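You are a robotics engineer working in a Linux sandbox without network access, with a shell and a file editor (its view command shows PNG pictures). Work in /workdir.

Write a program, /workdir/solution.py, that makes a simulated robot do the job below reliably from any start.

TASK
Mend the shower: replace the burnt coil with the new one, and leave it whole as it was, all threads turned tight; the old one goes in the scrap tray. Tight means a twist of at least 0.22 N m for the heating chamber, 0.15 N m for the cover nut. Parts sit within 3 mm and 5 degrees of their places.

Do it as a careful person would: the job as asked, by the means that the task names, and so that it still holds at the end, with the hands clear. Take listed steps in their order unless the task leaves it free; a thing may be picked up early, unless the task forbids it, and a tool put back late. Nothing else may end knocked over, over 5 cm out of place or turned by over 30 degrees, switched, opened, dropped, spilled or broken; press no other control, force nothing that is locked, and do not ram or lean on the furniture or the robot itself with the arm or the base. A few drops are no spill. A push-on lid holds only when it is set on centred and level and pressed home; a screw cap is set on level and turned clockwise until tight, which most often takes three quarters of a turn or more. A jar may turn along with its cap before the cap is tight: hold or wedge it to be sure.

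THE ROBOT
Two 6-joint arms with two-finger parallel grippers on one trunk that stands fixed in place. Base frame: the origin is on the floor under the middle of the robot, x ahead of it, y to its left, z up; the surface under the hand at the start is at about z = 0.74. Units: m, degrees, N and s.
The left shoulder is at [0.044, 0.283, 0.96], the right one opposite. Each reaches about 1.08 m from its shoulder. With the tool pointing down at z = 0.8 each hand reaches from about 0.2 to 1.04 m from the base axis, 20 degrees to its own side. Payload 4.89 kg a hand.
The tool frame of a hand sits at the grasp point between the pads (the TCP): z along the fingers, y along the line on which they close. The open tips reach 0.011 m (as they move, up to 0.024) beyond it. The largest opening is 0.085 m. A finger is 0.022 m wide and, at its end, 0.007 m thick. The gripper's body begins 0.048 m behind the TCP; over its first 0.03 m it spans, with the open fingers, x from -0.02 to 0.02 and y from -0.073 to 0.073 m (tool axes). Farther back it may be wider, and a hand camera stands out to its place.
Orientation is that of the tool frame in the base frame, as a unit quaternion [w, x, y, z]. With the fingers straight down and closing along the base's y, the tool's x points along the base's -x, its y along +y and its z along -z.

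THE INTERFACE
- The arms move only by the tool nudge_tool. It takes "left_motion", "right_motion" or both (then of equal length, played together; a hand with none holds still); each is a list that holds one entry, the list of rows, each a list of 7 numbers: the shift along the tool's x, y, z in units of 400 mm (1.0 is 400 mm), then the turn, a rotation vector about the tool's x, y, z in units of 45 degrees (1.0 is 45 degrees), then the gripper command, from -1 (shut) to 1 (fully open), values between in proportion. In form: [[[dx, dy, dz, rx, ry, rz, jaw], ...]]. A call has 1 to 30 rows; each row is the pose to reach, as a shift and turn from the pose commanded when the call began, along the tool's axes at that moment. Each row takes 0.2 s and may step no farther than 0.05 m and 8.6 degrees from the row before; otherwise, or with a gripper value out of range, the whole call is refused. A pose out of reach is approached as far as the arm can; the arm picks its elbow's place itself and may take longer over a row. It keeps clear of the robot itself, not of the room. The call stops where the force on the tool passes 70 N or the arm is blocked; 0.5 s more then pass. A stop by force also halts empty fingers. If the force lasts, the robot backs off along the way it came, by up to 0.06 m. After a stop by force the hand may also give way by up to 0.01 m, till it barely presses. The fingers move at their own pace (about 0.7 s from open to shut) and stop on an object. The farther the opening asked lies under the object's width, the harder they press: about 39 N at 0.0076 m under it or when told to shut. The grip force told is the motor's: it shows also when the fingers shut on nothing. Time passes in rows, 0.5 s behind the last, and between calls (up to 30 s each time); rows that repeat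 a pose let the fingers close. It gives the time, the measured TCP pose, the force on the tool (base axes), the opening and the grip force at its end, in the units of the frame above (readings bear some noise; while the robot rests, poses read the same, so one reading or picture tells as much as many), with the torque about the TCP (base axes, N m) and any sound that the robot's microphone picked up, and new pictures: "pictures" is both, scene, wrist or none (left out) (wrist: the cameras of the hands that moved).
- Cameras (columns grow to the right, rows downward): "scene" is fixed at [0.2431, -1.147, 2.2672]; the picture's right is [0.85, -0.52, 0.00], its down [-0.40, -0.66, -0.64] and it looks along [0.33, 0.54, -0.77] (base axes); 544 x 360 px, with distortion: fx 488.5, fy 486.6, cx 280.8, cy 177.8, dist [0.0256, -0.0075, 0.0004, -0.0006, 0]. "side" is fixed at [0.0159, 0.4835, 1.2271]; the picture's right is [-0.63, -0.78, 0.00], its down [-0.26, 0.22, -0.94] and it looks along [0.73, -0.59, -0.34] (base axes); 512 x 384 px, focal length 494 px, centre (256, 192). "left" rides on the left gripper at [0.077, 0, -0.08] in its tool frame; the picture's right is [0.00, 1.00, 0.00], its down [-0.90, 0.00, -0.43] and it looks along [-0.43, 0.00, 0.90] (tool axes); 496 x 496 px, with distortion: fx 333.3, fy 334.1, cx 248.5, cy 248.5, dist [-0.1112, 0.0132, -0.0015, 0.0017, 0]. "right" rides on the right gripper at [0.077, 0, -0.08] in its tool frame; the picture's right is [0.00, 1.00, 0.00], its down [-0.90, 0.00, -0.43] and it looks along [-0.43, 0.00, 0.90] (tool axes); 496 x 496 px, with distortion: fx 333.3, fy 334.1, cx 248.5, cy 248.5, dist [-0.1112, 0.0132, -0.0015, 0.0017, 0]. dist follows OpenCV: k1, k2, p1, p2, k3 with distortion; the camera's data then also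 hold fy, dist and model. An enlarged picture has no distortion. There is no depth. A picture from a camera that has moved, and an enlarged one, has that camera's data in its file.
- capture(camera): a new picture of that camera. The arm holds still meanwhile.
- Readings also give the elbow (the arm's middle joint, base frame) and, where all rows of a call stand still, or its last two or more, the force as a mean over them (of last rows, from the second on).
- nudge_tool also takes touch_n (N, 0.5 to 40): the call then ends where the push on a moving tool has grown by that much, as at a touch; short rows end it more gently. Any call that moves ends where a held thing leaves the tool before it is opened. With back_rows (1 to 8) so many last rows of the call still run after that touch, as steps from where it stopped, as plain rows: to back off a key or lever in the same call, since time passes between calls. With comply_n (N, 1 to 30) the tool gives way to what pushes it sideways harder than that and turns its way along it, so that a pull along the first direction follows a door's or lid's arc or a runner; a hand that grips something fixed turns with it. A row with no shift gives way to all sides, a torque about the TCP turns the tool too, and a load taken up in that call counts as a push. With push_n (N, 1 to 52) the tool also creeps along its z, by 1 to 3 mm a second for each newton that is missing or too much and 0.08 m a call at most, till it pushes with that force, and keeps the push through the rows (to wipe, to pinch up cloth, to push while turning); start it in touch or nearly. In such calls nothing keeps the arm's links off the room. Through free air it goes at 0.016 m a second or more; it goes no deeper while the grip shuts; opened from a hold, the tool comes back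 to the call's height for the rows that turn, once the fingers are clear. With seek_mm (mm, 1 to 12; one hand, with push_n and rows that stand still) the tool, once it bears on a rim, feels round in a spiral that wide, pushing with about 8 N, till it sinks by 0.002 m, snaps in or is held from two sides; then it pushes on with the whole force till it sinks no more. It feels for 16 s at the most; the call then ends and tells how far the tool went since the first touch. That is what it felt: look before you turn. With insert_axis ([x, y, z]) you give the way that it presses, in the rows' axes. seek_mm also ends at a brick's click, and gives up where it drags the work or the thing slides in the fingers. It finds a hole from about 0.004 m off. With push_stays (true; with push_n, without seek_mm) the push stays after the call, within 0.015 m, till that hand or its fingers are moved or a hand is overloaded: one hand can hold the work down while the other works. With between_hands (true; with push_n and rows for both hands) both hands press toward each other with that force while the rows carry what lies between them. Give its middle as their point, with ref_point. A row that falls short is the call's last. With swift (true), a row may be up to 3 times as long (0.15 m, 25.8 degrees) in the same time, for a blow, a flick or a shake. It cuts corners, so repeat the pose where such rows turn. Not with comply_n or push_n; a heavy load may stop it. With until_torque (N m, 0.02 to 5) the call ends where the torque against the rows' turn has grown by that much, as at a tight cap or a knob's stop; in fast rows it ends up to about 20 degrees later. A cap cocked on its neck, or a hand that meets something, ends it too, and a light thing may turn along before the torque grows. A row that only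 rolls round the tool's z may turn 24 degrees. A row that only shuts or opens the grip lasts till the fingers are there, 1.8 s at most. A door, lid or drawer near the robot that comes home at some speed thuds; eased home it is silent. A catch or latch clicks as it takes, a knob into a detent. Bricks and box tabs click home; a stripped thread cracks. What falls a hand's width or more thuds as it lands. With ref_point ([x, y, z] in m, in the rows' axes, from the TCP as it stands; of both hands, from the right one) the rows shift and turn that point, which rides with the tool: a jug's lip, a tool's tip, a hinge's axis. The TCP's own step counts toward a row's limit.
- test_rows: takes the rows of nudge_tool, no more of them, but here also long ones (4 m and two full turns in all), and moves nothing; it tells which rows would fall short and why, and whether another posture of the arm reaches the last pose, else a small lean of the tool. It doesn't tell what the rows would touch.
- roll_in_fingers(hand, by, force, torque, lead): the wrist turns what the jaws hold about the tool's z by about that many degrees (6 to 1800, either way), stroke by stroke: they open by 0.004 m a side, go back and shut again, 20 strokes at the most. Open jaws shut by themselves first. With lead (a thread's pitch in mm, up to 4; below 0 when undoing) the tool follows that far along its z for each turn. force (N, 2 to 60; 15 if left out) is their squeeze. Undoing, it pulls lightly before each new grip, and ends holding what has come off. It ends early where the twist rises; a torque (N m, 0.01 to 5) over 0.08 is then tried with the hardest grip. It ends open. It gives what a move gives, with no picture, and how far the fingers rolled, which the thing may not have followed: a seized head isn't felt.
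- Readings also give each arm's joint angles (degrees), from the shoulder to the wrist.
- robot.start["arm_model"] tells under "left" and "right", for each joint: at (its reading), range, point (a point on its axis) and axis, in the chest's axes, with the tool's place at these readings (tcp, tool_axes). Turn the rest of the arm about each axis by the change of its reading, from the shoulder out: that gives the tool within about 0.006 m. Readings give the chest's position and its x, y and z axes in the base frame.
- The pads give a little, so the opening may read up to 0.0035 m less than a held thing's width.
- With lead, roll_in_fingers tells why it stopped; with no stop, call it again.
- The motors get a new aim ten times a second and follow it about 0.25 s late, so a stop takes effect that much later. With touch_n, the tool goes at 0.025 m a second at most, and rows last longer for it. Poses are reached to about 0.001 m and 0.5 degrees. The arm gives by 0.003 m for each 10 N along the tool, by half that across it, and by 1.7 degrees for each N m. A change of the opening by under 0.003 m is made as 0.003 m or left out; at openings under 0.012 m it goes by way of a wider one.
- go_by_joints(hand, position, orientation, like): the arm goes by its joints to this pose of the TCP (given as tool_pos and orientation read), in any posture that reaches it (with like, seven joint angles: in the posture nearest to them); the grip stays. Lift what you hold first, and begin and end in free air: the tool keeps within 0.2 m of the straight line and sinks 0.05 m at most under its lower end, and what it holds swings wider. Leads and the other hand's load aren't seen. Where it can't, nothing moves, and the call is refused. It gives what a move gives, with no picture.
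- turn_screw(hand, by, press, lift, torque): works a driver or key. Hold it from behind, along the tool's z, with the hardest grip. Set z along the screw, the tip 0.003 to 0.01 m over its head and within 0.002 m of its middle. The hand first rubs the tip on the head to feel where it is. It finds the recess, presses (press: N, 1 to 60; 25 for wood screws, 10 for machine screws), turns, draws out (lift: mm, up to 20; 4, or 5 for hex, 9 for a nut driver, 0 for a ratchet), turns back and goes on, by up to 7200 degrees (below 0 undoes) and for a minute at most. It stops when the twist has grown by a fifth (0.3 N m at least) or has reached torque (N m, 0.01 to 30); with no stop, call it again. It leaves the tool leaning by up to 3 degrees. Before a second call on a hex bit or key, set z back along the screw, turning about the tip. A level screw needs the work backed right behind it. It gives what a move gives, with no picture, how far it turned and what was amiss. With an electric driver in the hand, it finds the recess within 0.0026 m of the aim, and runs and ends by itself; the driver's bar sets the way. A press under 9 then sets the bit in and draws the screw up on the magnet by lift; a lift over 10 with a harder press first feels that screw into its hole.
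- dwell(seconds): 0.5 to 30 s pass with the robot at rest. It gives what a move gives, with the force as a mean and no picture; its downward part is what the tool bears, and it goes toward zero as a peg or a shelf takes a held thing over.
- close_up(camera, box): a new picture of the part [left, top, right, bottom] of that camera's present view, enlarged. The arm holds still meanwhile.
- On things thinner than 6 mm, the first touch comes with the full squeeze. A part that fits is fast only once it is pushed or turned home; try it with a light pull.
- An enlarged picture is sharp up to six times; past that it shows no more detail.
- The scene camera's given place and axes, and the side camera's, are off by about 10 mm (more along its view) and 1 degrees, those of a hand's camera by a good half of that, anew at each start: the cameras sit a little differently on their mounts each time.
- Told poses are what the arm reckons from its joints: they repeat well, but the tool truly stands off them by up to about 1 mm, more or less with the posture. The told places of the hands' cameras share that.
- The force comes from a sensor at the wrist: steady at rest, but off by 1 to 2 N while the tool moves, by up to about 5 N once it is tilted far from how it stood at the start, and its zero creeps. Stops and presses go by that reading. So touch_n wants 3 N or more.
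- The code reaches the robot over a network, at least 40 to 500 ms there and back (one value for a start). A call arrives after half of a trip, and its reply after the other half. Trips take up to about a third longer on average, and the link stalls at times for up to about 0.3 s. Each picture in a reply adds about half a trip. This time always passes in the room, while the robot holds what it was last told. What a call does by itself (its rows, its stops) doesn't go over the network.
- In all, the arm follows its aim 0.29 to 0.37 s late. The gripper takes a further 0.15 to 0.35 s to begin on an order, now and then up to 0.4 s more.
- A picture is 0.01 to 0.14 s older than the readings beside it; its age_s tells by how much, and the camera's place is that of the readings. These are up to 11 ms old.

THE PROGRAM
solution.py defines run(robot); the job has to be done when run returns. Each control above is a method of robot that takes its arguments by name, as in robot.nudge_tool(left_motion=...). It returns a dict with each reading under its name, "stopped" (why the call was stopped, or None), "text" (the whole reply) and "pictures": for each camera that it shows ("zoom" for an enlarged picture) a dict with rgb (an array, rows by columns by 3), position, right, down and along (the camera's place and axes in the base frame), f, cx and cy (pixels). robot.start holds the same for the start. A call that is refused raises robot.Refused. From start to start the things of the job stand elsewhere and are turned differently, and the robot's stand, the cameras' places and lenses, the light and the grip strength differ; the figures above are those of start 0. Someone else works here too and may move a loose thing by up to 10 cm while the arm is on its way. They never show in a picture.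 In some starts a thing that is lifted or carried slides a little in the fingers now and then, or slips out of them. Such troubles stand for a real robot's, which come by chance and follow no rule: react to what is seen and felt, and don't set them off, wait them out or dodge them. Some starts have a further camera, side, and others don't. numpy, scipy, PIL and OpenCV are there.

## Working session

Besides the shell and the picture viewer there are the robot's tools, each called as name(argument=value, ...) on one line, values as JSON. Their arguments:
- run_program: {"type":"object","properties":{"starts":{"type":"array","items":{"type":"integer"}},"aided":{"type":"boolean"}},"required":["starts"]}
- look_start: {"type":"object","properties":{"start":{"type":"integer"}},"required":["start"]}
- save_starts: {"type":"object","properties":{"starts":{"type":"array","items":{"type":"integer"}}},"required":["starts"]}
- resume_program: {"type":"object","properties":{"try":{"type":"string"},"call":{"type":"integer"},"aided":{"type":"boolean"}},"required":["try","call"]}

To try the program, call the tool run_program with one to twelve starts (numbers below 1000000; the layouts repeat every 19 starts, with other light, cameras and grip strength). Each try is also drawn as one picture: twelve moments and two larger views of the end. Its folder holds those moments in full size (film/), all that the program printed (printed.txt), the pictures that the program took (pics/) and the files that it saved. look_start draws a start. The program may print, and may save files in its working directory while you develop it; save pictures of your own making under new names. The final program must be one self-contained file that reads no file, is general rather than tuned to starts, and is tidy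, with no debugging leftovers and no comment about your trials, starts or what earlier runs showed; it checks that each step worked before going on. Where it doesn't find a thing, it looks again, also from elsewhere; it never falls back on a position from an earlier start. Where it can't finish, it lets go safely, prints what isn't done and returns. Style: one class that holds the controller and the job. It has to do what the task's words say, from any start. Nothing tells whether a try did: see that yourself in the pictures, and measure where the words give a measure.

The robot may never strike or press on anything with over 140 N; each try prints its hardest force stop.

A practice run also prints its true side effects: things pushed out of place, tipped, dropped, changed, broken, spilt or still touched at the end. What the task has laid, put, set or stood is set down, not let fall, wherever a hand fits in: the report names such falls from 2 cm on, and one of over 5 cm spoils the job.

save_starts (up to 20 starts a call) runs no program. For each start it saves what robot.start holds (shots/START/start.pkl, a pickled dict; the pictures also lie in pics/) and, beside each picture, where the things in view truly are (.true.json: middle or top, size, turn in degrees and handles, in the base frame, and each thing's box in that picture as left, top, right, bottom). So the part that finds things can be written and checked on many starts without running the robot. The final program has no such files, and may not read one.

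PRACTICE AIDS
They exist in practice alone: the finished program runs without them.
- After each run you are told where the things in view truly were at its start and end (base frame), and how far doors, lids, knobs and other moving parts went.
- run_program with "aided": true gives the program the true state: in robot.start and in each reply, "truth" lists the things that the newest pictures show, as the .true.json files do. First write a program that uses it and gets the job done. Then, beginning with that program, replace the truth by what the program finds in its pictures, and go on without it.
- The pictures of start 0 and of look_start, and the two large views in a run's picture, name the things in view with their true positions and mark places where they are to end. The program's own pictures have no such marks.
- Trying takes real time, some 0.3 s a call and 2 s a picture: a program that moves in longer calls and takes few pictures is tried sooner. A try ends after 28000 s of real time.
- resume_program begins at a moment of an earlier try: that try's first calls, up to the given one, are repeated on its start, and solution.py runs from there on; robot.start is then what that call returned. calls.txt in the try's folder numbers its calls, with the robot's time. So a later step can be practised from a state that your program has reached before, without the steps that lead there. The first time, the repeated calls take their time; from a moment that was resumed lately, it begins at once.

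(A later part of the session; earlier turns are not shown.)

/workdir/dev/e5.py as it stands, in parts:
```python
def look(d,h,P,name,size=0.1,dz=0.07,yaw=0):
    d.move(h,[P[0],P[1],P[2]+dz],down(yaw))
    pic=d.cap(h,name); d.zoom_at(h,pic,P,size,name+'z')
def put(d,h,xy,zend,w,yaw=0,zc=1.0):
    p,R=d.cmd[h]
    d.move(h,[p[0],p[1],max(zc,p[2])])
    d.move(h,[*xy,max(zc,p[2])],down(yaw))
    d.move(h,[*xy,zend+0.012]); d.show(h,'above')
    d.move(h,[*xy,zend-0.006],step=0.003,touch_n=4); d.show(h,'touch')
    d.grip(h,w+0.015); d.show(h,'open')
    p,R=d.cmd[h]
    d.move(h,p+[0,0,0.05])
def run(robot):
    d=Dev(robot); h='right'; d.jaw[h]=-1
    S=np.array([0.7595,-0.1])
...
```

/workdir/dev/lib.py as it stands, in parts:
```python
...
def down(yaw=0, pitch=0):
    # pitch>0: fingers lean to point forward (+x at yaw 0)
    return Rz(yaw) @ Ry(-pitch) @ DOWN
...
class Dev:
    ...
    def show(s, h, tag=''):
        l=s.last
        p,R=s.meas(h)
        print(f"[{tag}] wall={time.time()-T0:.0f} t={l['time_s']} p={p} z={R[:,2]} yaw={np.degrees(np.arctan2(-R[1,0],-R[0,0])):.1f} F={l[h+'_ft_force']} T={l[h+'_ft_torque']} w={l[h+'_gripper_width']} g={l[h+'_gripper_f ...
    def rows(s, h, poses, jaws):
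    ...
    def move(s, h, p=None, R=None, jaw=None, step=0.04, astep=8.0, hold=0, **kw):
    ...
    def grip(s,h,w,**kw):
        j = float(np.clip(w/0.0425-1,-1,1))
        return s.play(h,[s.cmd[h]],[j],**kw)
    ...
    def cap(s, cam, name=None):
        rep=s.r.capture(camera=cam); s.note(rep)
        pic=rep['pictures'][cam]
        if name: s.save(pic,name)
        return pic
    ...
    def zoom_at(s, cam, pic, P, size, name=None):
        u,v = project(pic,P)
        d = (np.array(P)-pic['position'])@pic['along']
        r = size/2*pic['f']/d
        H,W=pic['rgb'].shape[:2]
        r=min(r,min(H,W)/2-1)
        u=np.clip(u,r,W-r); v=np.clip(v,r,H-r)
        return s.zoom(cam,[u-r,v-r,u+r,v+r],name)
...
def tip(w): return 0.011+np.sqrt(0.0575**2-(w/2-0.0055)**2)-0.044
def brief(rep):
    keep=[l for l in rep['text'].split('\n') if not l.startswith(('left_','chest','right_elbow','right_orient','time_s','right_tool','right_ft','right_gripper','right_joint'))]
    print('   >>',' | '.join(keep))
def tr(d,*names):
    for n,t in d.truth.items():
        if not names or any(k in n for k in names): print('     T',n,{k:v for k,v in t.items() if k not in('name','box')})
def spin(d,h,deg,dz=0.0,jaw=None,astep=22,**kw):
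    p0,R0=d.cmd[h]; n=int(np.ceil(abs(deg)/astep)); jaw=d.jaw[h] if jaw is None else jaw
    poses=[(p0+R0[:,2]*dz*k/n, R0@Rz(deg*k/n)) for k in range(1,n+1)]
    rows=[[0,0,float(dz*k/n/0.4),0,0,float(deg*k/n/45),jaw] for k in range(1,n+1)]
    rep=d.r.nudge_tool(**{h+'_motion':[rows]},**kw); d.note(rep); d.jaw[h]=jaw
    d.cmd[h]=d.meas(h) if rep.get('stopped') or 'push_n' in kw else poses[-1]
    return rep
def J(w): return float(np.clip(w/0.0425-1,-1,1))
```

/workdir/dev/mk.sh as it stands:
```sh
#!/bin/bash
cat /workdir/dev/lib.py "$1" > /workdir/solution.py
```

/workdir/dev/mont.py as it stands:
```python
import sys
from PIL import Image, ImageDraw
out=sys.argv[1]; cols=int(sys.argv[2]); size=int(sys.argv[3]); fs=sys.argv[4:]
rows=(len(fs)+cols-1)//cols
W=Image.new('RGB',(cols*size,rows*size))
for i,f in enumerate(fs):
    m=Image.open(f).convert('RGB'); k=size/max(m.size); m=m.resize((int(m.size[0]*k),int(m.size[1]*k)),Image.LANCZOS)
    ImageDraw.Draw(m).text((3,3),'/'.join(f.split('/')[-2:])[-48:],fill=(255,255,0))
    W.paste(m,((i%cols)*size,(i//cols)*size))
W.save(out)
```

```bash
cd /workdir; cat runs/006*/printed.txt; tail -3 runs/006*/calls.txt; cd runs/006*; python3 ../../dev/mont.py ../../dev/v.png 4 496 nut_heldz.png nut_parkedz.png washer_onz.png w_heldz.png w_parkedz.png cover_onz.png c_held.png c_side.png c_parked.png disc_onz.png disc_side.png disc_frontz.png
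```

```text
[above] wall=261 t=111.3 p=[0.5999 0.0511 0.7812] z=[-0.     0.004 -1.   ] yaw=0.2 F=[0.8, -0.1, -0.9] T=[0.0, 0.11, 0.0] w=0.0315 g=39.0 j6=30.1 stop=None
[touch] wall=264 t=113.4 p=[0.5998 0.051  0.7683] z=[-0.     0.004 -1.   ] yaw=0.2 F=[0.2, -1.0, 0.9] T=[0.16, 0.01, 0.0] w=0.0315 g=38.4 j6=30.1 stop=stopped in row 7 (right hand): the force on the tool changed by as much as was asked; the commanded pose now lies on the row's line, as far along as the tool got
[open] wall=265 t=115.0 p=[0.5998 0.051  0.7683] z=[-0.     0.004 -1.   ] yaw=0.2 F=[0.1, -1.1, 0.2] T=[0.15, 0.02, 0.01] w=0.0473 g=0.0 j6=30.1 stop=None
     T cover nut {'centre': [0.601, 0.051, 0.75], 'size': [0.032, 0.032, 0.02], 'yaw': -15.0, 'tilt': 0, 'foot_top_z': [0.74, 0.76]}
     T rubber washer {'centre': [0.76, -0.1, 0.907], 'size': [0.035, 0.035, 0.008], 'yaw': -90.0, 'tilt': 0, 'foot_top_z': [0.903, 0.911]}
[] wall=274 t=123.9 p=[ 0.759  -0.1008  0.9269] z=[-0.002 -0.002 -1.   ] yaw=-0.3 F=[0.3, -0.7, 0.6] T=[0.09, 0.05, 0.0] w=0.0552 g=0.1 j6=14.9 stop=None
[grip washer] wall=278 t=126.0 p=[ 0.7587 -0.1005  0.9276] z=[-0.002 -0.002 -1.   ] yaw=-0.3 F=[0.2, -0.6, 0.4] T=[0.08, 0.04, 0.0] w=0.0349 g=14.7 j6=14.9 stop=None
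[up] wall=282 t=128.4 p=[ 0.7586 -0.1005  0.9573] z=[-0.002 -0.002 -1.   ] yaw=-0.3 F=[0.8, -0.4, 0.8] T=[0.04, 0.13, 0.0] w=0.0349 g=15.0 j6=14.9 stop=None
     T rubber washer {'centre': [0.76, -0.101, 0.937], 'size': [0.035, 0.035, 0.008], 'yaw': -90.0, 'tilt': 0, 'foot_top_z': [0.933, 0.941]}
[above] wall=291 t=134.1 p=[ 0.5993 -0.03    0.7765] z=[-0.002 -0.002 -1.   ] yaw=-0.3 F=[-0.1, 0.0, -0.2] T=[0.0, -0.03, 0.02] w=0.0349 g=14.9 j6=24.6 stop=None
[touch] wall=294 t=136.2 p=[ 0.5997 -0.0299  0.7644] z=[-0.002 -0.002 -1.   ] yaw=-0.3 F=[0.7, -0.1, 0.9] T=[0.04, 0.08, 0.01] w=0.0349 g=14.5 j6=24.6 stop=stopped in row 7 (right hand): the force on the tool changed by as much as was asked; the commanded pose now lies on the row's line, as far along as the tool got
[open] wall=295 t=137.6 p=[ 0.5997 -0.0299  0.7644] z=[-0.002 -0.002 -1.   ] yaw=-0.3 F=[0.3, -0.3, 0.7] T=[0.04, 0.05, 0.01] w=0.0504 g=0.1 j6=24.6 stop=None
     T rubber washer {'centre': [0.601, -0.03, 0.744], 'size': [0.035, 0.035, 0.008], 'yaw': -90.0, 'tilt': 0, 'foot_top_z': [0.74, 0.748]}
[] wall=304 t=146.3 p=[ 0.7594 -0.0999  0.9136] z=[-0.004 -0.002 -1.   ] yaw=0.2 F=[0.8, 0.8, 0.6] T=[-0.13, 0.11, 0.02] w=0.0605 g=0.0 j6=14.4 stop=None
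[grip cover] wall=307 t=147.9 p=[ 0.7593 -0.0998  0.9136] z=[-0.002 -0.002 -1.   ] yaw=0.2 F=[0.9, 0.8, 0.5] T=[-0.12, 0.14, 0.01] w=0.0399 g=38.8 j6=14.4 stop=None
[up] wall=311 t=150.3 p=[ 0.7591 -0.1     0.9439] z=[-0.002 -0.002 -1.   ] yaw=0.2 F=[-0.6, -0.1, -1.1] T=[0.01, -0.09, -0.02] w=0.0399 g=39.0 j6=14.4 stop=None
[up] wall=313 t=152.1 p=[ 0.7591 -0.1     1.0387] z=[-0.002 -0.002 -1.   ] yaw=0.2 F=[0.8, 0.0, -0.4] T=[-0.01, 0.12, -0.02] w=0.0399 g=39.2 j6=14.4 stop=None
     T spray cover {'centre': [0.76, -0.1, 0.984], 'size': [0.13, 0.127, 0.088], 'yaw': -90.0, 'tilt': 0, 'foot_top_z': [0.94, 1.028]}
     T rubber washer {'centre': [0.601, -0.03, 0.744], 'size': [0.035, 0.035, 0.008], 'yaw': -90.0, 'tilt': 0, 'foot_top_z': [0.74, 0.748]}
     T new coil {'centre': [0.783, -0.381, 0.753], 'size': [0.027, 0.027, 0.051], 'yaw': -135.0, 'tilt': 90, 'foot_top_z': [0.74, 0.767]}
     T cover nut {'centre': [0.601, 0.051, 0.75], 'size': [0.032, 0.032, 0.02], 'yaw': -15.0, 'tilt': 0, 'foot_top_z': [0.74, 0.76]}
     T shower scrap {'top': [0.72, 0.23, 0.744], 'size': [0.124, 0.094], 'yaw': -90.0}
     T scrap tray {'centre': [0.72, 0.23, 0.751], 'size': [0.13, 0.1, 0.022], 'yaw': -90.0, 'tilt': 0, 'foot_top_z': [0.74, 0.762]}
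     T leaflet {'centre': [0.982, -0.412, 0.873], 'size': [0.42, 0.193, 0.265], 'yaw': -82.0, 'tilt': 0, 'foot_top_z': [0.74, 1.005]}
     T heating chamber {'centre': [0.76, -0.1, 0.869], 'size': [0.053, 0.053, 0.108], 'yaw': -90.0, 'tilt': 0, 'foot_top_z': [0.815, 0.923]}
     T spray cover {'centre': [0.76, -0.1, 0.984], 'size': [0.13, 0.127, 0.088], 'yaw': -90.0, 'tilt': 0, 'foot_top_z': [0.94, 1.028]}
     T rubber washer {'centre': [0.601, -0.03, 0.744], 'size': [0.035, 0.035, 0.008], 'yaw': -90.0, 'tilt': 0, 'foot_top_z': [0.74, 0.748]}
     T new coil {'centre': [0.783, -0.381, 0.753], 'size': [0.027, 0.027, 0.051], 'yaw': -135.0, 'tilt': 90, 'foot_top_z': [0.74, 0.767]}
     T cover nut {'centre': [0.601, 0.051, 0.75], 'size': [0.032, 0.032, 0.02], 'yaw': -15.0, 'tilt': 0, 'foot_top_z': [0.74, 0.76]}
     T shower scrap {'top': [0.72, 0.23, 0.744], 'size': [0.124, 0.094], 'yaw': -90.0}
     T scrap tray {'centre': [0.72, 0.23, 0.751], 'size': [0.13, 0.1, 0.022], 'yaw': -90.0, 'tilt': 0, 'foot_top_z': [0.74, 0.762]}
     T leaflet {'centre': [0.982, -0.412, 0.873], 'size': [0.42, 0.193, 0.265], 'yaw': -82.0, 'tilt': 0, 'foot_top_z': [0.74, 1.005]}
     T heating chamber {'centre': [0.76, -0.1, 0.869], 'size': [0.053, 0.053, 0.108], 'yaw': -90.0, 'tilt': 0, 'foot_top_z': [0.815, 0.923]}
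     T scale sieve {'centre': [0.76, -0.1, 0.879], 'size': [0.044, 0.044, 0.012], 'yaw': -90.0, 'tilt': 0, 'foot_top_z': [0.873, 0.885]}
[above] wall=323 t=158.2 p=[ 0.5597 -0.1997  0.8496] z=[ 0.002  0.002 -1.   ] yaw=0.2 F=[0.2, -0.4, -0.4] T=[0.06, 0.03, -0.01] w=0.0399 g=39.2 j6=9.3 stop=None
[touch] wall=325 t=160.2 p=[ 0.56   -0.2001  0.8381] z=[ 0.002  0.    -1.   ] yaw=0.2 F=[0.1, -0.4, 1.1] T=[-0.01, 0.02, 0.0] w=0.0399 g=38.5 j6=9.3 stop=stopped in row 7 (right hand): the force on the tool changed by as much as was asked; the commanded pose now lies on the row's line, as far along as the tool got
[open] wall=326 t=161.6 p=[ 0.56   -0.2001  0.8381] z=[ 0.002  0.    -1.   ] yaw=0.2 F=[0.1, -0.5, 0.7] T=[0.08, 0.03, 0.0] w=0.0552 g=0.1 j6=9.3 stop=None
     T spray cover {'centre': [0.561, -0.2, 0.784], 'size': [0.13, 0.127, 0.088], 'yaw': -90.0, 'tilt': 0, 'foot_top_z': [0.74, 0.827]}
     T cover nut {'centre': [0.601, 0.051, 0.75], 'size': [0.032, 0.032, 0.02], 'yaw': -15.0, 'tilt': 0, 'foot_top_z': [0.74, 0.76]}
     T spray cover {'centre': [0.561, -0.2, 0.784], 'size': [0.13, 0.127, 0.088], 'yaw': -90.0, 'tilt': 0, 'foot_top_z': [0.74, 0.827]}
     T rubber washer {'centre': [0.601, -0.03, 0.744], 'size': [0.035, 0.035, 0.008], 'yaw': -90.0, 'tilt': 0, 'foot_top_z': [0.74, 0.748]}
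     T new coil {'centre': [0.783, -0.381, 0.753], 'size': [0.027, 0.027, 0.051], 'yaw': -135.0, 'tilt': 90, 'foot_top_z': [0.74, 0.767]}
     T cover nut {'centre': [0.601, 0.051, 0.75], 'size': [0.032, 0.032, 0.02], 'yaw': -15.0, 'tilt': 0, 'foot_top_z': [0.74, 0.76]}
     T shower scrap {'top': [0.72, 0.23, 0.744], 'size': [0.124, 0.094], 'yaw': -90.0}
     T scrap tray {'centre': [0.72, 0.23, 0.751], 'size': [0.13, 0.1, 0.022], 'yaw': -90.0, 'tilt': 0, 'foot_top_z': [0.74, 0.762]}
     T leaflet {'centre': [0.982, -0.412, 0.873], 'size': [0.42, 0.193, 0.265], 'yaw': -82.0, 'tilt': 0, 'foot_top_z': [0.74, 1.005]}
     T heating chamber {'centre': [0.76, -0.1, 0.869], 'size': [0.053, 0.053, 0.108], 'yaw': -90.0, 'tilt': 0, 'foot_top_z': [0.815, 0.923]}
     T scale sieve {'centre': [0.76, -0.1, 0.879], 'size': [0.044, 0.044, 0.012], 'yaw': -90.0, 'tilt': 0, 'foot_top_z': [0.873, 0.885]}
[] wall=337 t=171.3 p=[ 0.6599 -0.101   0.9201] z=[ 0.7667 -0.0017 -0.6421] yaw=-0.3 F=[0.6, -0.1, 1.9] T=[0.07, 0.22, -0.07] w=0.0853 g=0.0 j6=15.3 stop=None
     T spray cover {'centre': [0.561, -0.2, 0.784], 'size': [0.13, 0.127, 0.088], 'yaw': -90.0, 'tilt': 0, 'foot_top_z': [0.74, 0.827]}
     T rubber washer {'centre': [0.601, -0.03, 0.744], 'size': [0.035, 0.035, 0.008], 'yaw': -90.0, 'tilt': 0, 'foot_top_z': [0.74, 0.748]}
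     T new coil {'centre': [0.783, -0.381, 0.753], 'size': [0.027, 0.027, 0.051], 'yaw': -135.0, 'tilt': 90, 'foot_top_z': [0.74, 0.767]}
     T cover nut {'centre': [0.601, 0.051, 0.75], 'size': [0.032, 0.032, 0.02], 'yaw': -15.0, 'tilt': 0, 'foot_top_z': [0.74, 0.76]}
     T shower scrap {'top': [0.72, 0.23, 0.744], 'size': [0.124, 0.094], 'yaw': -90.0}
     T scrap tray {'centre': [0.72, 0.23, 0.751], 'size': [0.13, 0.1, 0.022], 'yaw': -90.0, 'tilt': 0, 'foot_top_z': [0.74, 0.762]}
     T leaflet {'centre': [0.982, -0.412, 0.873], 'size': [0.42, 0.193, 0.265], 'yaw': -82.0, 'tilt': 0, 'foot_top_z': [0.74, 1.005]}
     T heating chamber {'centre': [0.76, -0.1, 0.869], 'size': [0.053, 0.053, 0.108], 'yaw': -90.0, 'tilt': 0, 'foot_top_z': [0.815, 0.923]}
     T scale sieve {'centre': [0.76, -0.1, 0.879], 'size': [0.044, 0.044, 0.012], 'yaw': -90.0, 'tilt': 0, 'foot_top_z': [0.873, 0.885]}
107 171.3 s nudge_tool
108 171.4 s capture
109 171.8 s close_up
```

View /workdir/dev/v.png

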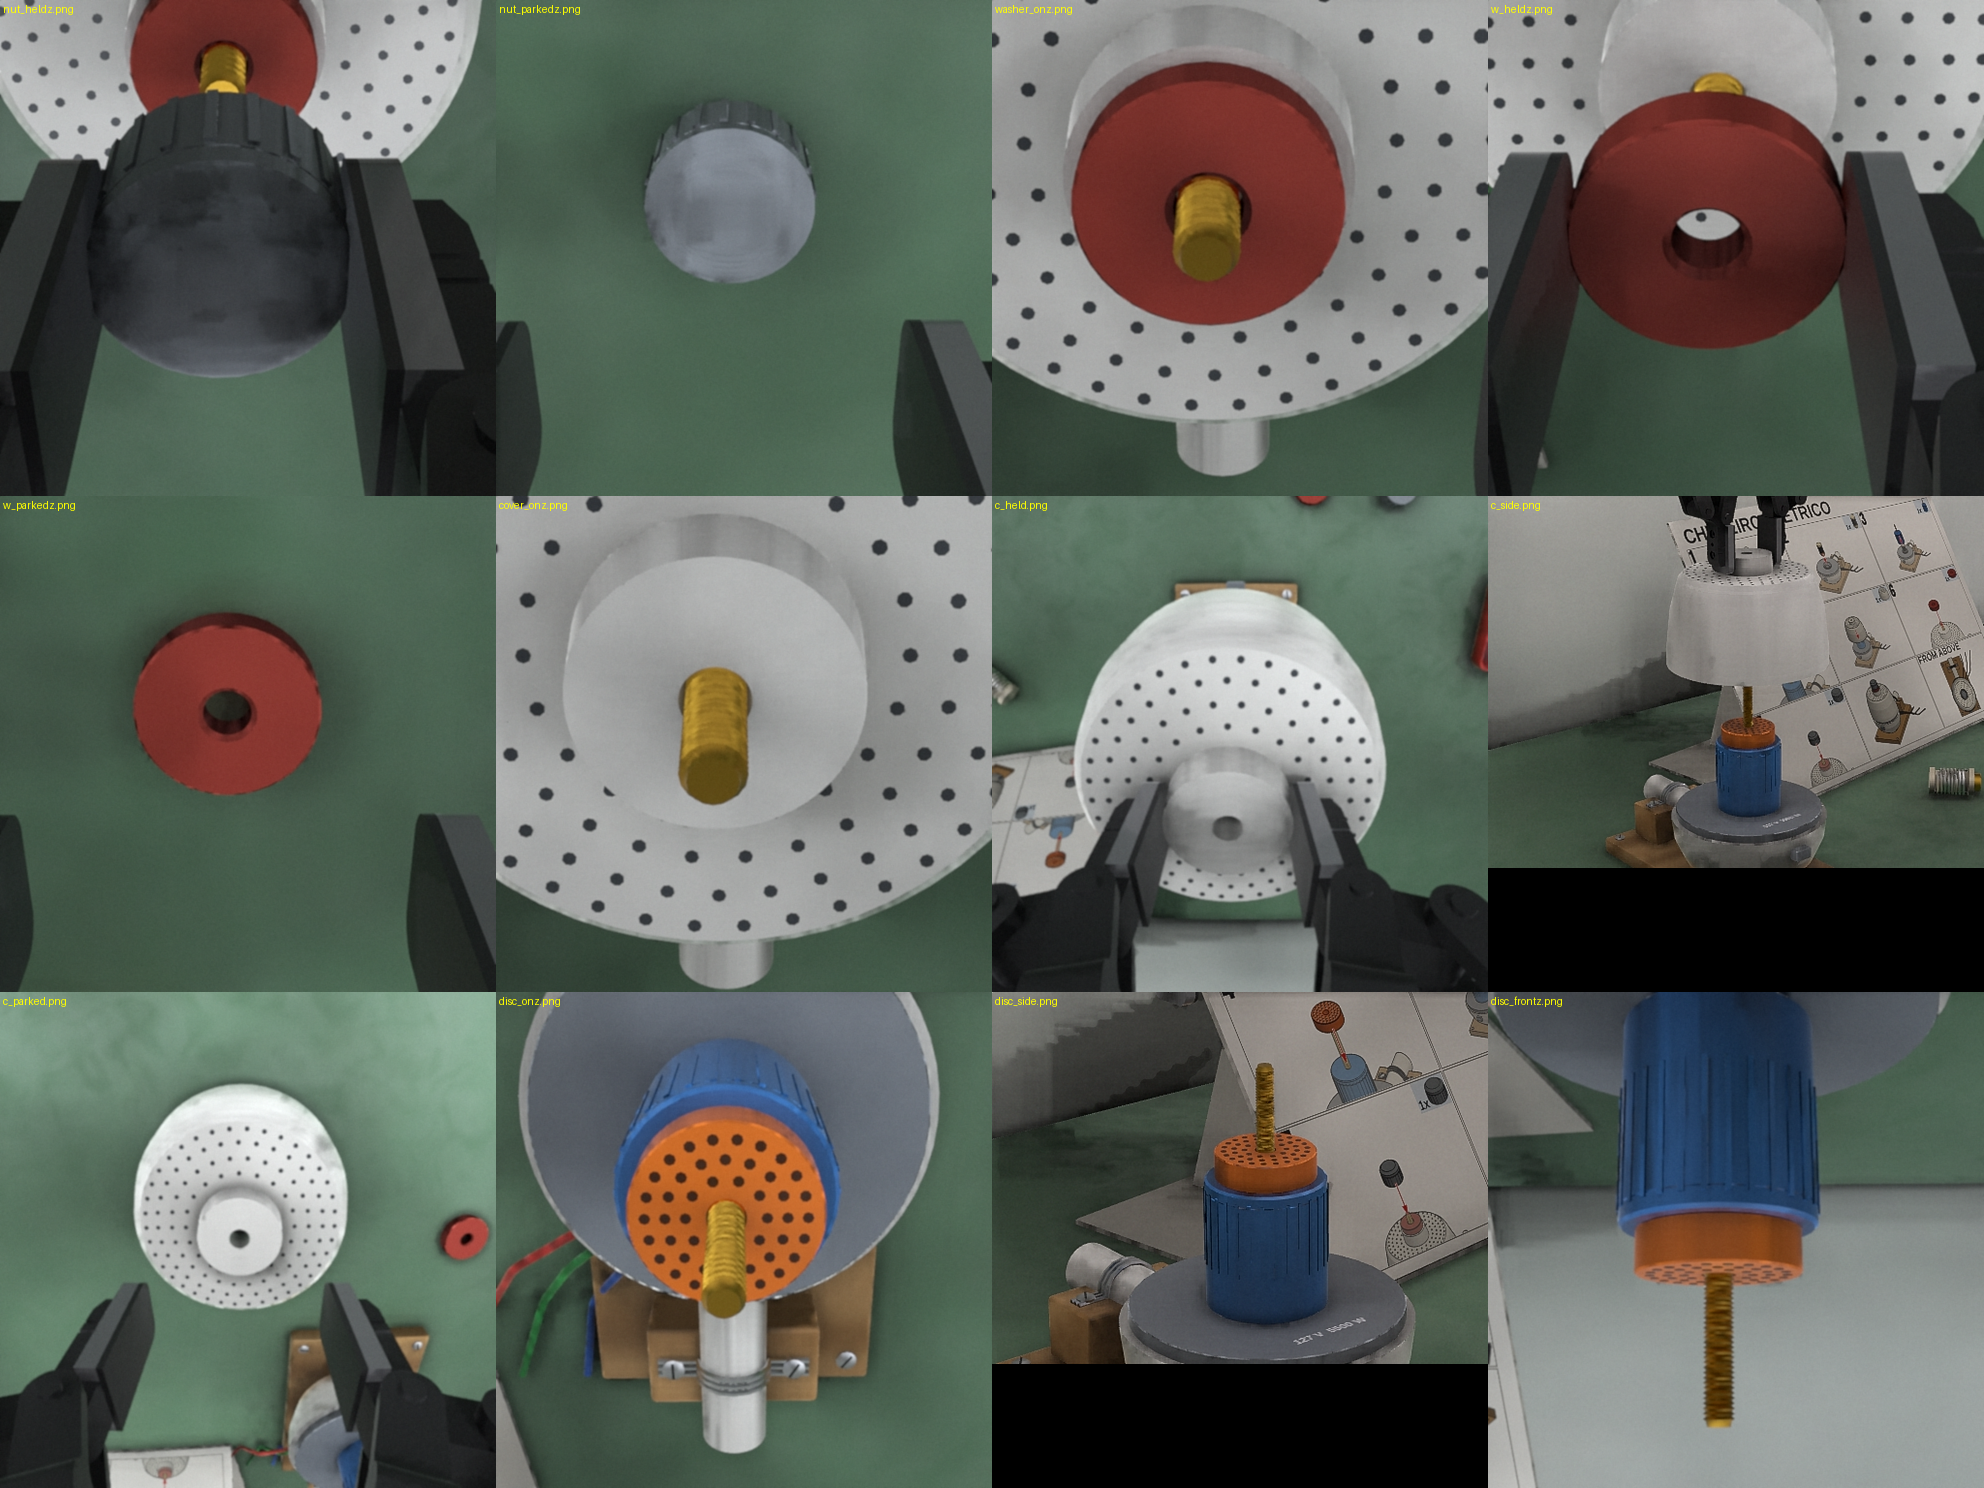

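```bash
cd /workdir; python3 - <<'E'
s=open('dev/lib.py').read()
s=s.replace("stop={l.get('stopped')}\")","stop={str(l.get('stopped'))[:70]}\")")
s=s.replace("if not l.startswith(('left_',","if not l.startswith(('stopped in','right joints allow','left_',").replace("    print('   >>',' | '.join(keep))","    if keep: print('   >>',' | '.join(keep))")
s+='''
def look(d,h,P,name,size=0.1,dz=0.07,yaw=0):
    d.move(h,[P[0],P[1],P[2]+dz],down(yaw))
    pic=d.cap(h,name); d.zoom_at(h,pic,P,size,name+'z')
def put(d,h,xy,zend,w,yaw=0,zc=1.0):
    p,R=d.cmd[h]
    d.move(h,[p[0],p[1],max(zc,p[2])])
    d.move(h,[*xy,max(zc,p[2])],down(yaw))
    d.move(h,[*xy,zend+0.012]); d.show(h,'above')
    d.move(h,[*xy,zend-0.006],step=0.003,touch_n=4); d.show(h,'touch')
    d.grip(h,w+0.015); d.show(h,'open')
    p,R=d.cmd[h]
    d.move(h,p+[0,0,0.06])
'''
open('dev/lib.py','w').write(s)
E
cat > dev/e6.py <<'E'
def unscrew(d,h,w,pitch,name):
    for k in range(10):
        d.grip(h,0.0); d.show(h,'grip')
        if k==0:
            for a in range(3):
                spin(d,h,-4,astep=4); d.show(h,'4'); brief(d.last)
            spin(d,h,-288,-pitch*300/360); d.show(h,'300'); brief(d.last)
        else:
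            spin(d,h,-300,-pitch*300/360); d.show(h,'300'); brief(d.last)
        p,R=d.cmd[h]
        rep=d.move(h,p+[0,0,0.008],step=0.002,touch_n=6); d.show(h,'pull'); brief(d.last)
        d.cap(h); tr(d,name,'sieve')
        if not rep['stopped']: return
        d.move(h,p,R,jaw=J(w+0.012),hold=3)
        spin(d,h,300)
def run(robot):
    d=Dev(robot); h='right'
    S=np.array([0.7593,-0.0999])
    d.move(h,[0.66,-0.1,1.0],down(0))
    d.move(h,[*S,0.97],down(0),jaw=J(0.07)); d.show(h)
    spin(d,h,135)
    d.move(h,[*S,0.860+tip(0.053)],step=0.004,touch_n=5); d.show(h)
    unscrew(d,h,0.053,0.002,'chamber')
    p,R=d.cmd[h]
    d.move(h,p+[0,0,0.06],step=0.005,touch_n=8); d.show(h,'up')
    pic=d.cap('side'); d.zoom_at('side',pic,[*S,0.87],0.2,'ch_side'); tr(d)
    pic=d.cap(h,'ch_held')
    put(d,h,(0.68,0.08),0.74+0.045+tip(0.053),0.053,yaw=90)
    look(d,h,[0.68,0.08,0.81],'ch_parked',dz=0.09); tr(d,'chamber','sieve')
    d.move(h,[0.68,0.08,0.97],jaw=1)
    look(d,h,[*S,0.85],'old_on',size=0.1,dz=0.06); tr(d)
    pic=d.cap('side'); d.zoom_at('side',pic,[*S,0.84],0.14,'old_side')
    d.move(h,[0.69,-0.1,0.89],down(0,45)); d.show('right')
    pic=d.cap('right','old_front')
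    d.zoom_at('right',pic,[0.76,-0.1,0.84],0.1,'old_frontz')
E
dev/mk.sh dev/e6.py
```

```text
(no output)
```

resume_program(try="006_start0", call=107, aided=true)

```text
start 0: the program ran to its end; ended at 245 s after 45 calls; force stops 0; side effects: none; picture: runs/007_start0/film.png
truly, at the start (base frame, m): spray cover middle [0.76, -0.1, 0.859], turned -90.0 degrees; rubber washer middle [0.76, -0.1, 0.907], turned -90.0 degrees; new coil middle [0.783, -0.381, 0.753], turned -135.0 degrees; cover nut middle [0.76, -0.1, 0.921], turned -90.0 degrees; shower scrap top [0.72, 0.23, 0.744], turned -90.0 degrees
truly, at the end (base frame, m): scale sieve middle [0.681, 0.081, 0.804], turned 15.0 degrees; spray cover middle [0.561, -0.2, 0.784], turned -90.0 degrees; rubber washer middle [0.601, -0.03, 0.744], turned -90.0 degrees; new coil middle [0.783, -0.381, 0.753], turned -135.0 degrees; heating chamber middle [0.681, 0.081, 0.794], turned 15.0 degrees; cover nut middle [0.601, 0.051, 0.75], turned -15.0 degrees; burnt coil middle [0.76, -0.1, 0.834], turned -90.0 degrees; shower scrap top [0.72, 0.23, 0.744], turned -90.0 degrees; scrap tray middle [0.72, 0.23, 0.751], turned -90.0 degrees; leaflet middle [0.982, -0.412, 0.873], turned -82.0 degrees
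953], 'size': [0.044, 0.044, 0.012], 'yaw': 90.0, 'tilt': 0, 'foot_top_z': [0.947, 0.959]}
     T burnt coil {'centre': [0.76, -0.1, 0.834], 'size': [0.027, 0.027, 0.051], 'yaw': -90.0, 'tilt': 0, 'foot_top_z': [0.808, 0.859]}
[above] wall=174 t=229.2 p=[0.6805 0.081  0.8182] z=[ 0.0028 -0.     -1.    ] yaw=89.6 F=[0.6, -0.4, 0.5] T=[0.06, 0.07, 0.0] w=0.0525 g=38.6 j6=-60.3 stop=None
[touch] wall=177 t=231.4 p=[0.6806 0.0811 0.8051] z=[ 0.  0. -1.] yaw=89.6 F=[0.5, 0.3, 1.9] T=[-0.05, 0.13, 0.0] w=0.0525 g=38.8 j6=-60.3 stop=stopped in row 7 (right hand): the force on the tool changed by as muc
[open] wall=179 t=232.8 p=[0.6805 0.0811 0.8051] z=[ 0.  0. -1.] yaw=89.6 F=[0.5, 0.3, 0.8] T=[-0.04, 0.07, 0.0] w=0.0685 g=0.0 j6=-60.3 stop=None
     T heating chamber {'centre': [0.681, 0.081, 0.794], 'size': [0.053, 0.053, 0.108], 'yaw': 15.0, 'tilt': 0, 'foot_top_z': [0.74, 0.848]}
     T scale sieve {'centre': [0.681, 0.081, 0.804], 'size': [0.044, 0.044, 0.012], 'yaw': 15.0, 'tilt': 0, 'foot_top_z': [0.798, 0.81]}
     T spray cover {'centre': [0.561, -0.2, 0.784], 'size': [0.13, 0.127, 0.088], 'yaw': -90.0, 'tilt': 0, 'foot_top_z': [0.74, 0.827]}
     T rubber washer {'centre': [0.601, -0.03, 0.744], 'size': [0.035, 0.035, 0.008], 'yaw': -90.0, 'tilt': 0, 'foot_top_z': [0.74, 0.748]}
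     T new coil {'centre': [0.783, -0.381, 0.753], 'size': [0.027, 0.027, 0.051], 'yaw': -135.0, 'tilt': 90, 'foot_top_z': [0.74, 0.767]}
     T heating chamber {'centre': [0.681, 0.081, 0.794], 'size': [0.053, 0.053, 0.108], 'yaw': 15.0, 'tilt': 0, 'foot_top_z': [0.74, 0.848]}
     T cover nut {'centre': [0.601, 0.051, 0.75], 'size': [0.032, 0.032, 0.02], 'yaw': -15.0, 'tilt': 0, 'foot_top_z': [0.74, 0.76]}
     T shower scrap {'top': [0.72, 0.23, 0.744], 'size': [0.124, 0.094], 'yaw': -90.0}
     T scrap tray {'centre': [0.72, 0.23, 0.751], 'size': [0.13, 0.1, 0.022], 'yaw': -90.0, 'tilt': 0, 'foot_top_z': [0.74, 0.762]}
     T leaflet {'centre': [0.982, -0.412, 0.873], 'size': [0.42, 0.193, 0.265], 'yaw': -82.0, 'tilt': 0, 'foot_top_z': [0.74, 1.005]}
     T scale sieve {'centre': [0.681, 0.081, 0.804], 'size': [0.044, 0.044, 0.012], 'yaw': 15.0, 'tilt': 0, 'foot_top_z': [0.798, 0.81]}
     T burnt coil {'centre': [0.76, -0.1, 0.834], 'size': [0.027, 0.027, 0.051], 'yaw': -90.0, 'tilt': 0, 'foot_top_z': [0.808, 0.859]}
[] wall=192 t=244.4 p=[ 0.69   -0.1005  0.8895] z=[ 0.7093  0.0034 -0.7049] yaw=0.2 F=[0.3, 0.8, 1.0] T=[-0.02, 0.08, -0.15] w=0.0853 g=0.1 j6=14.9 stop=None
```

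```bash
cd /workdir; cat runs/007*/printed.txt; tail -3 runs/007*/calls.txt; cd runs/007*; python3 ../../dev/mont.py ../../dev/v.png 4 496 ch_side.png ch_held.png ch_parked.png ch_parkedz.png old_on.png old_onz.png old_side.png old_frontz.png
```

```text
[] wall=84 t=174.9 p=[ 0.7598 -0.0988  0.9697] z=[-0.006  0.002 -1.   ] yaw=-0.2 F=[0.4, 0.2, 0.8] T=[-0.04, 0.04, -0.02] w=0.0699 g=0.0 j6=14.8 stop=None
[] wall=90 t=182.5 p=[ 0.7594 -0.0992  0.8808] z=[ 0.  0. -1.] yaw=-134.8 F=[1.1, -0.2, 1.2] T=[0.01, 0.16, -0.01] w=0.0699 g=0.0 j6=149.4 stop=None
[grip] wall=93 t=184.8 p=[ 0.7596 -0.0994  0.881 ] z=[ 0.  0. -1.] yaw=-134.8 F=[0.6, -0.1, 3.6] T=[-0.03, 0.09, -0.01] w=0.0527 g=38.5 j6=149.4 stop=None
[4] wall=95 t=185.9 p=[ 0.7596 -0.0994  0.881 ] z=[ 0.  0. -1.] yaw=-132.0 F=[0.7, -0.2, 4.1] T=[0.02, 0.11, -0.41] w=0.0527 g=38.8 j6=146.5 stop=None
[4] wall=97 t=187.0 p=[ 0.7596 -0.0994  0.881 ] z=[ 0.  0. -1.] yaw=-127.7 F=[1.2, -0.1, 3.3] T=[0.02, 0.2, -0.39] w=0.0527 g=38.3 j6=142.3 stop=None
[4] wall=98 t=188.0 p=[ 0.7595 -0.0994  0.881 ] z=[ 0.  0. -1.] yaw=-123.5 F=[0.2, -0.1, 4.0] T=[-0.01, 0.04, -0.32] w=0.0527 g=38.5 j6=138.1 stop=None
[300] wall=106 t=191.6 p=[ 0.7598 -0.1     0.8832] z=[ 0.0015 -0.0042 -1.    ] yaw=165.1 F=[0.2, -3.8, 3.1] T=[0.1, 0.02, -0.05] w=0.0527 g=38.9 j6=-150.5 stop=None
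[pull] wall=108 t=193.2 p=[ 0.7598 -0.1     0.8832] z=[ 0.0017 -0.0022 -1.    ] yaw=165.3 F=[0.4, -1.3, -0.4] T=[0.1, 0.04, -0.01] w=0.0527 g=38.1 j6=-150.7 stop=stopped in row 5 (right hand): the force on the tool changed by as muc
     T heating chamber {'centre': [0.76, -0.1, 0.871], 'size': [0.053, 0.053, 0.108], 'yaw': -150.0, 'tilt': 0, 'foot_top_z': [0.817, 0.925]}
     T scale sieve {'centre': [0.76, -0.1, 0.881], 'size': [0.044, 0.044, 0.012], 'yaw': -150.0, 'tilt': 0, 'foot_top_z': [0.875, 0.887]}
[grip] wall=119 t=200.9 p=[ 0.7595 -0.0998  0.8826] z=[-0.0008  0.0018 -1.    ] yaw=-135.3 F=[3.5, -1.0, -0.1] T=[-0.04, 0.06, 0.0] w=0.0525 g=38.7 j6=149.9 stop=None
[300] wall=129 t=204.5 p=[ 0.7596 -0.0997  0.8847] z=[-0.0042 -0.0015 -1.    ] yaw=164.7 F=[-0.2, -3.4, 2.3] T=[-0.06, 0.01, -0.06] w=0.0525 g=38.4 j6=-150.2 stop=None
[pull] wall=132 t=205.9 p=[ 0.7596 -0.0997  0.8847] z=[-0.0042 -0.0015 -1.    ] yaw=164.9 F=[-0.1, -0.3, -0.7] T=[-0.06, -0.03, 0.02] w=0.0525 g=38.8 j6=-150.3 stop=stopped in row 4 (right hand): the force on the tool changed by as muc
     T heating chamber {'centre': [0.76, -0.1, 0.873], 'size': [0.053, 0.053, 0.108], 'yaw': 150.0, 'tilt': 0, 'foot_top_z': [0.819, 0.927]}
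     T scale sieve {'centre': [0.76, -0.1, 0.883], 'size': [0.044, 0.044, 0.012], 'yaw': 150.0, 'tilt': 0, 'foot_top_z': [0.877, 0.889]}
[grip] wall=143 t=213.7 p=[ 0.7591 -0.1001  0.8842] z=[ 0.0018  0.0008 -1.    ] yaw=-135.3 F=[1.4, -3.0, 0.9] T=[-0.07, 0.07, 0.02] w=0.0525 g=38.3 j6=150.0 stop=None
[300] wall=152 t=217.3 p=[ 0.7591 -0.0996  0.8859] z=[-0.0023 -0.0017 -1.    ] yaw=164.5 F=[-0.1, -1.2, -0.7] T=[0.12, -0.05, -0.01] w=0.0525 g=38.7 j6=-149.9 stop=None
[pull] wall=155 t=219.2 p=[ 0.7589 -0.0994  0.8939] z=[-0.0023 -0.0017 -1.    ] yaw=164.4 F=[0.5, -0.7, -0.3] T=[0.08, 0.07, -0.02] w=0.0525 g=38.1 j6=-149.8 stop=None
     T heating chamber {'centre': [0.76, -0.1, 0.883], 'size': [0.053, 0.053, 0.108], 'yaw': 90.0, 'tilt': 0, 'foot_top_z': [0.829, 0.937]}
     T scale sieve {'centre': [0.76, -0.1, 0.893], 'size': [0.044, 0.044, 0.012], 'yaw': 90.0, 'tilt': 0, 'foot_top_z': [0.887, 0.899]}
[up] wall=161 t=222.6 p=[ 0.7588 -0.0993  0.9537] z=[-0.0023 -0.0017 -1.    ] yaw=164.4 F=[-0.4, 0.1, 0.1] T=[-0.01, -0.06, -0.02] w=0.0525 g=38.3 j6=-149.8 stop=None
     T spray cover {'centre': [0.561, -0.2, 0.784], 'size': [0.13, 0.127, 0.088], 'yaw': -90.0, 'tilt': 0, 'foot_top_z': [0.74, 0.827]}
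     T rubber washer {'centre': [0.601, -0.03, 0.744], 'size': [0.035, 0.035, 0.008], 'yaw': -90.0, 'tilt': 0, 'foot_top_z': [0.74, 0.748]}
     T new coil {'centre': [0.783, -0.381, 0.753], 'size': [0.027, 0.027, 0.051], 'yaw': -135.0, 'tilt': 90, 'foot_top_z': [0.74, 0.767]}
     T heating chamber {'centre': [0.76, -0.1, 0.943], 'size': [0.053, 0.053, 0.108], 'yaw': 90.0, 'tilt': 0, 'foot_top_z': [0.889, 0.997]}
     T cover nut {'centre': [0.601, 0.051, 0.75], 'size': [0.032, 0.032, 0.02], 'yaw': -15.0, 'tilt': 0, 'foot_top_z': [0.74, 0.76]}
     T shower scrap {'top': [0.72, 0.23, 0.744], 'size': [0.124, 0.094], 'yaw': -90.0}
     T scrap tray {'centre': [0.72, 0.23, 0.751], 'size': [0.13, 0.1, 0.022], 'yaw': -90.0, 'tilt': 0, 'foot_top_z': [0.74, 0.762]}
     T leaflet {'centre': [0.982, -0.412, 0.873], 'size': [0.42, 0.193, 0.265], 'yaw': -82.0, 'tilt': 0, 'foot_top_z': [0.74, 1.005]}
     T scale sieve {'centre': [0.76, -0.1, 0.953], 'size': [0.044, 0.044, 0.012], 'yaw': 90.0, 'tilt': 0, 'foot_top_z': [0.947, 0.959]}
     T burnt coil {'centre': [0.76, -0.1, 0.834], 'size': [0.027, 0.027, 0.051], 'yaw': -90.0, 'tilt': 0, 'foot_top_z': [0.808, 0.859]}
[above] wall=174 t=229.2 p=[0.6805 0.081  0.8182] z=[ 0.0028 -0.     -1.    ] yaw=89.6 F=[0.6, -0.4, 0.5] T=[0.06, 0.07, 0.0] w=0.0525 g=38.6 j6=-60.3 stop=None
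[touch] wall=177 t=231.4 p=[0.6806 0.0811 0.8051] z=[ 0.  0. -1.] yaw=89.6 F=[0.5, 0.3, 1.9] T=[-0.05, 0.13, 0.0] w=0.0525 g=38.8 j6=-60.3 stop=stopped in row 7 (right hand): the force on the tool changed by as muc
[open] wall=179 t=232.8 p=[0.6805 0.0811 0.8051] z=[ 0.  0. -1.] yaw=89.6 F=[0.5, 0.3, 0.8] T=[-0.04, 0.07, 0.0] w=0.0685 g=0.0 j6=-60.3 stop=None
     T heating chamber {'centre': [0.681, 0.081, 0.794], 'size': [0.053, 0.053, 0.108], 'yaw': 15.0, 'tilt': 0, 'foot_top_z': [0.74, 0.848]}
     T scale sieve {'centre': [0.681, 0.081, 0.804], 'size': [0.044, 0.044, 0.012], 'yaw': 15.0, 'tilt': 0, 'foot_top_z': [0.798, 0.81]}
     T spray cover {'centre': [0.561, -0.2, 0.784], 'size': [0.13, 0.127, 0.088], 'yaw': -90.0, 'tilt': 0, 'foot_top_z': [0.74, 0.827]}
     T rubber washer {'centre': [0.601, -0.03, 0.744], 'size': [0.035, 0.035, 0.008], 'yaw': -90.0, 'tilt': 0, 'foot_top_z': [0.74, 0.748]}
     T new coil {'centre': [0.783, -0.381, 0.753], 'size': [0.027, 0.027, 0.051], 'yaw': -135.0, 'tilt': 90, 'foot_top_z': [0.74, 0.767]}
     T heating chamber {'centre': [0.681, 0.081, 0.794], 'size': [0.053, 0.053, 0.108], 'yaw': 15.0, 'tilt': 0, 'foot_top_z': [0.74, 0.848]}
     T cover nut {'centre': [0.601, 0.051, 0.75], 'size': [0.032, 0.032, 0.02], 'yaw': -15.0, 'tilt': 0, 'foot_top_z': [0.74, 0.76]}
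     T shower scrap {'top': [0.72, 0.23, 0.744], 'size': [0.124, 0.094], 'yaw': -90.0}
     T scrap tray {'centre': [0.72, 0.23, 0.751], 'size': [0.13, 0.1, 0.022], 'yaw': -90.0, 'tilt': 0, 'foot_top_z': [0.74, 0.762]}
     T leaflet {'centre': [0.982, -0.412, 0.873], 'size': [0.42, 0.193, 0.265], 'yaw': -82.0, 'tilt': 0, 'foot_top_z': [0.74, 1.005]}
     T scale sieve {'centre': [0.681, 0.081, 0.804], 'size': [0.044, 0.044, 0.012], 'yaw': 15.0, 'tilt': 0, 'foot_top_z': [0.798, 0.81]}
     T burnt coil {'centre': [0.76, -0.1, 0.834], 'size': [0.027, 0.027, 0.051], 'yaw': -90.0, 'tilt': 0, 'foot_top_z': [0.808, 0.859]}
[] wall=192 t=244.4 p=[ 0.69   -0.1005  0.8895] z=[ 0.7093  0.0034 -0.7049] yaw=0.2 F=[0.3, 0.8, 1.0] T=[-0.02, 0.08, -0.15] w=0.0853 g=0.1 j6=14.9 stop=None
150 244.4 s nudge_tool
151 244.5 s capture
152 244.9 s close_up
```

View /workdir/dev/v.png

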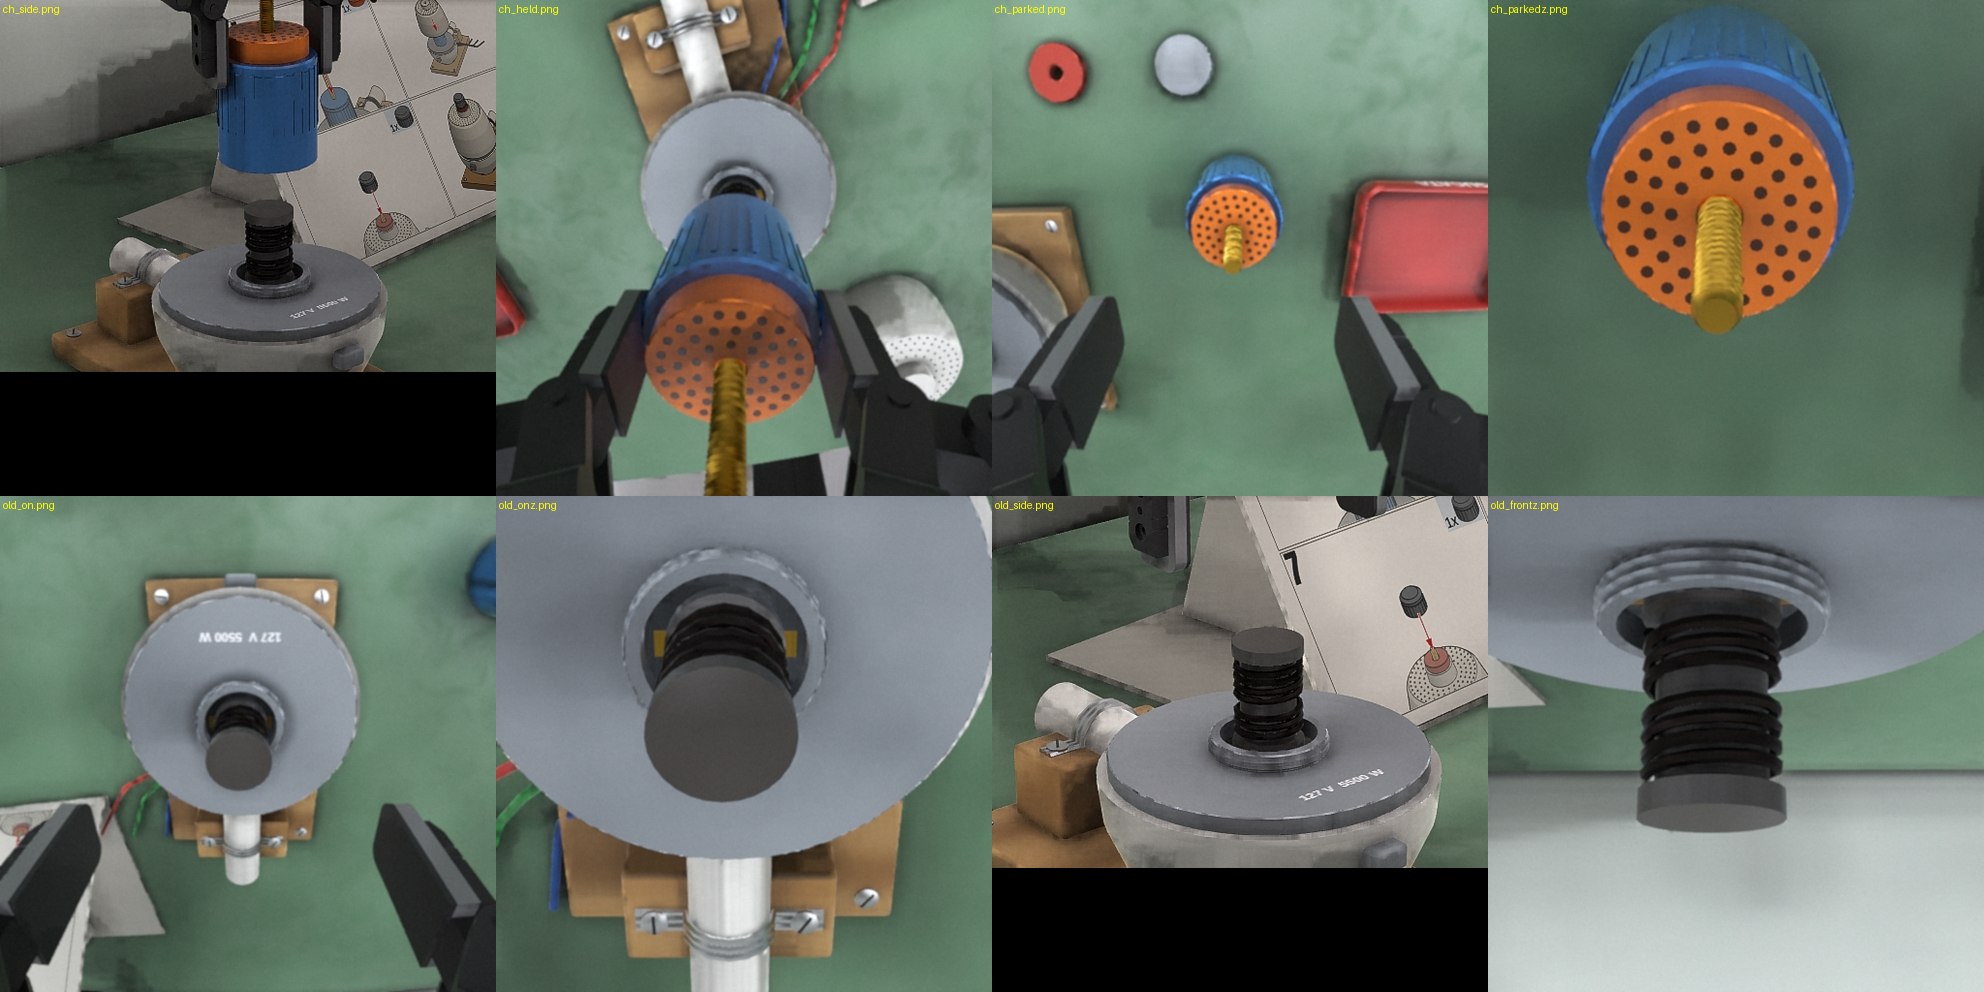

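```bash
cd /workdir; cat > dev/e7.py <<'E'
def run(robot):
    d=Dev(robot); h='right'
    S=np.array([0.7593,-0.0999])
    d.move(h,[0.70,-0.1,0.95],down(0))
    d.move(h,[*S,0.92],down(0),jaw=J(0.045)); d.show(h)
    d.move(h,[*S,0.835+tip(0.027)],step=0.01); d.show(h)
    d.grip(h,0); d.show(h,'grip')
    p,R=d.cmd[h]
    for k in range(1,10):
        d.move(h,p+[0,0,0.0015*k],hold=2); d.show(h,'pull'); brief(d.last)
    d.move(h,p+[0,0,0.06],step=0.005,touch_n=40); d.show(h,'up')
    pic=d.cap(h,'old_held'); tr(d,'burnt')
    T=[0.70,0.22]
    d.move(h,[*T,0.93]); d.show(h,'tray')
    d.move(h,[*T,0.81]); d.show(h,'tray')
    d.move(h,[*T,0.77],step=0.003,touch_n=4); d.show(h,'touch')
    d.grip(h,0.045); d.move(h,[*T,0.95]); d.cap(h,'tray'); tr(d,'burnt')
    look(d,h,[*S,0.815],'sock',size=0.06,dz=0.05)
    d.move(h,[0.70,-0.1,0.87],down(0,20)); pic=d.cap(h); d.zoom_at(h,pic,[*S,0.815],0.06,'sock2z')
    pic=d.cap('side'); d.zoom_at('side',pic,[*S,0.82],0.1,'sock_side')
    d.move(h,[0.70,-0.2,0.95],down(0))
    look(d,h,[0.783,-0.381,0.753],'new',size=0.08,dz=0.06); tr(d,'new')
E
dev/mk.sh dev/e7.py
```

```text
(no output)
```

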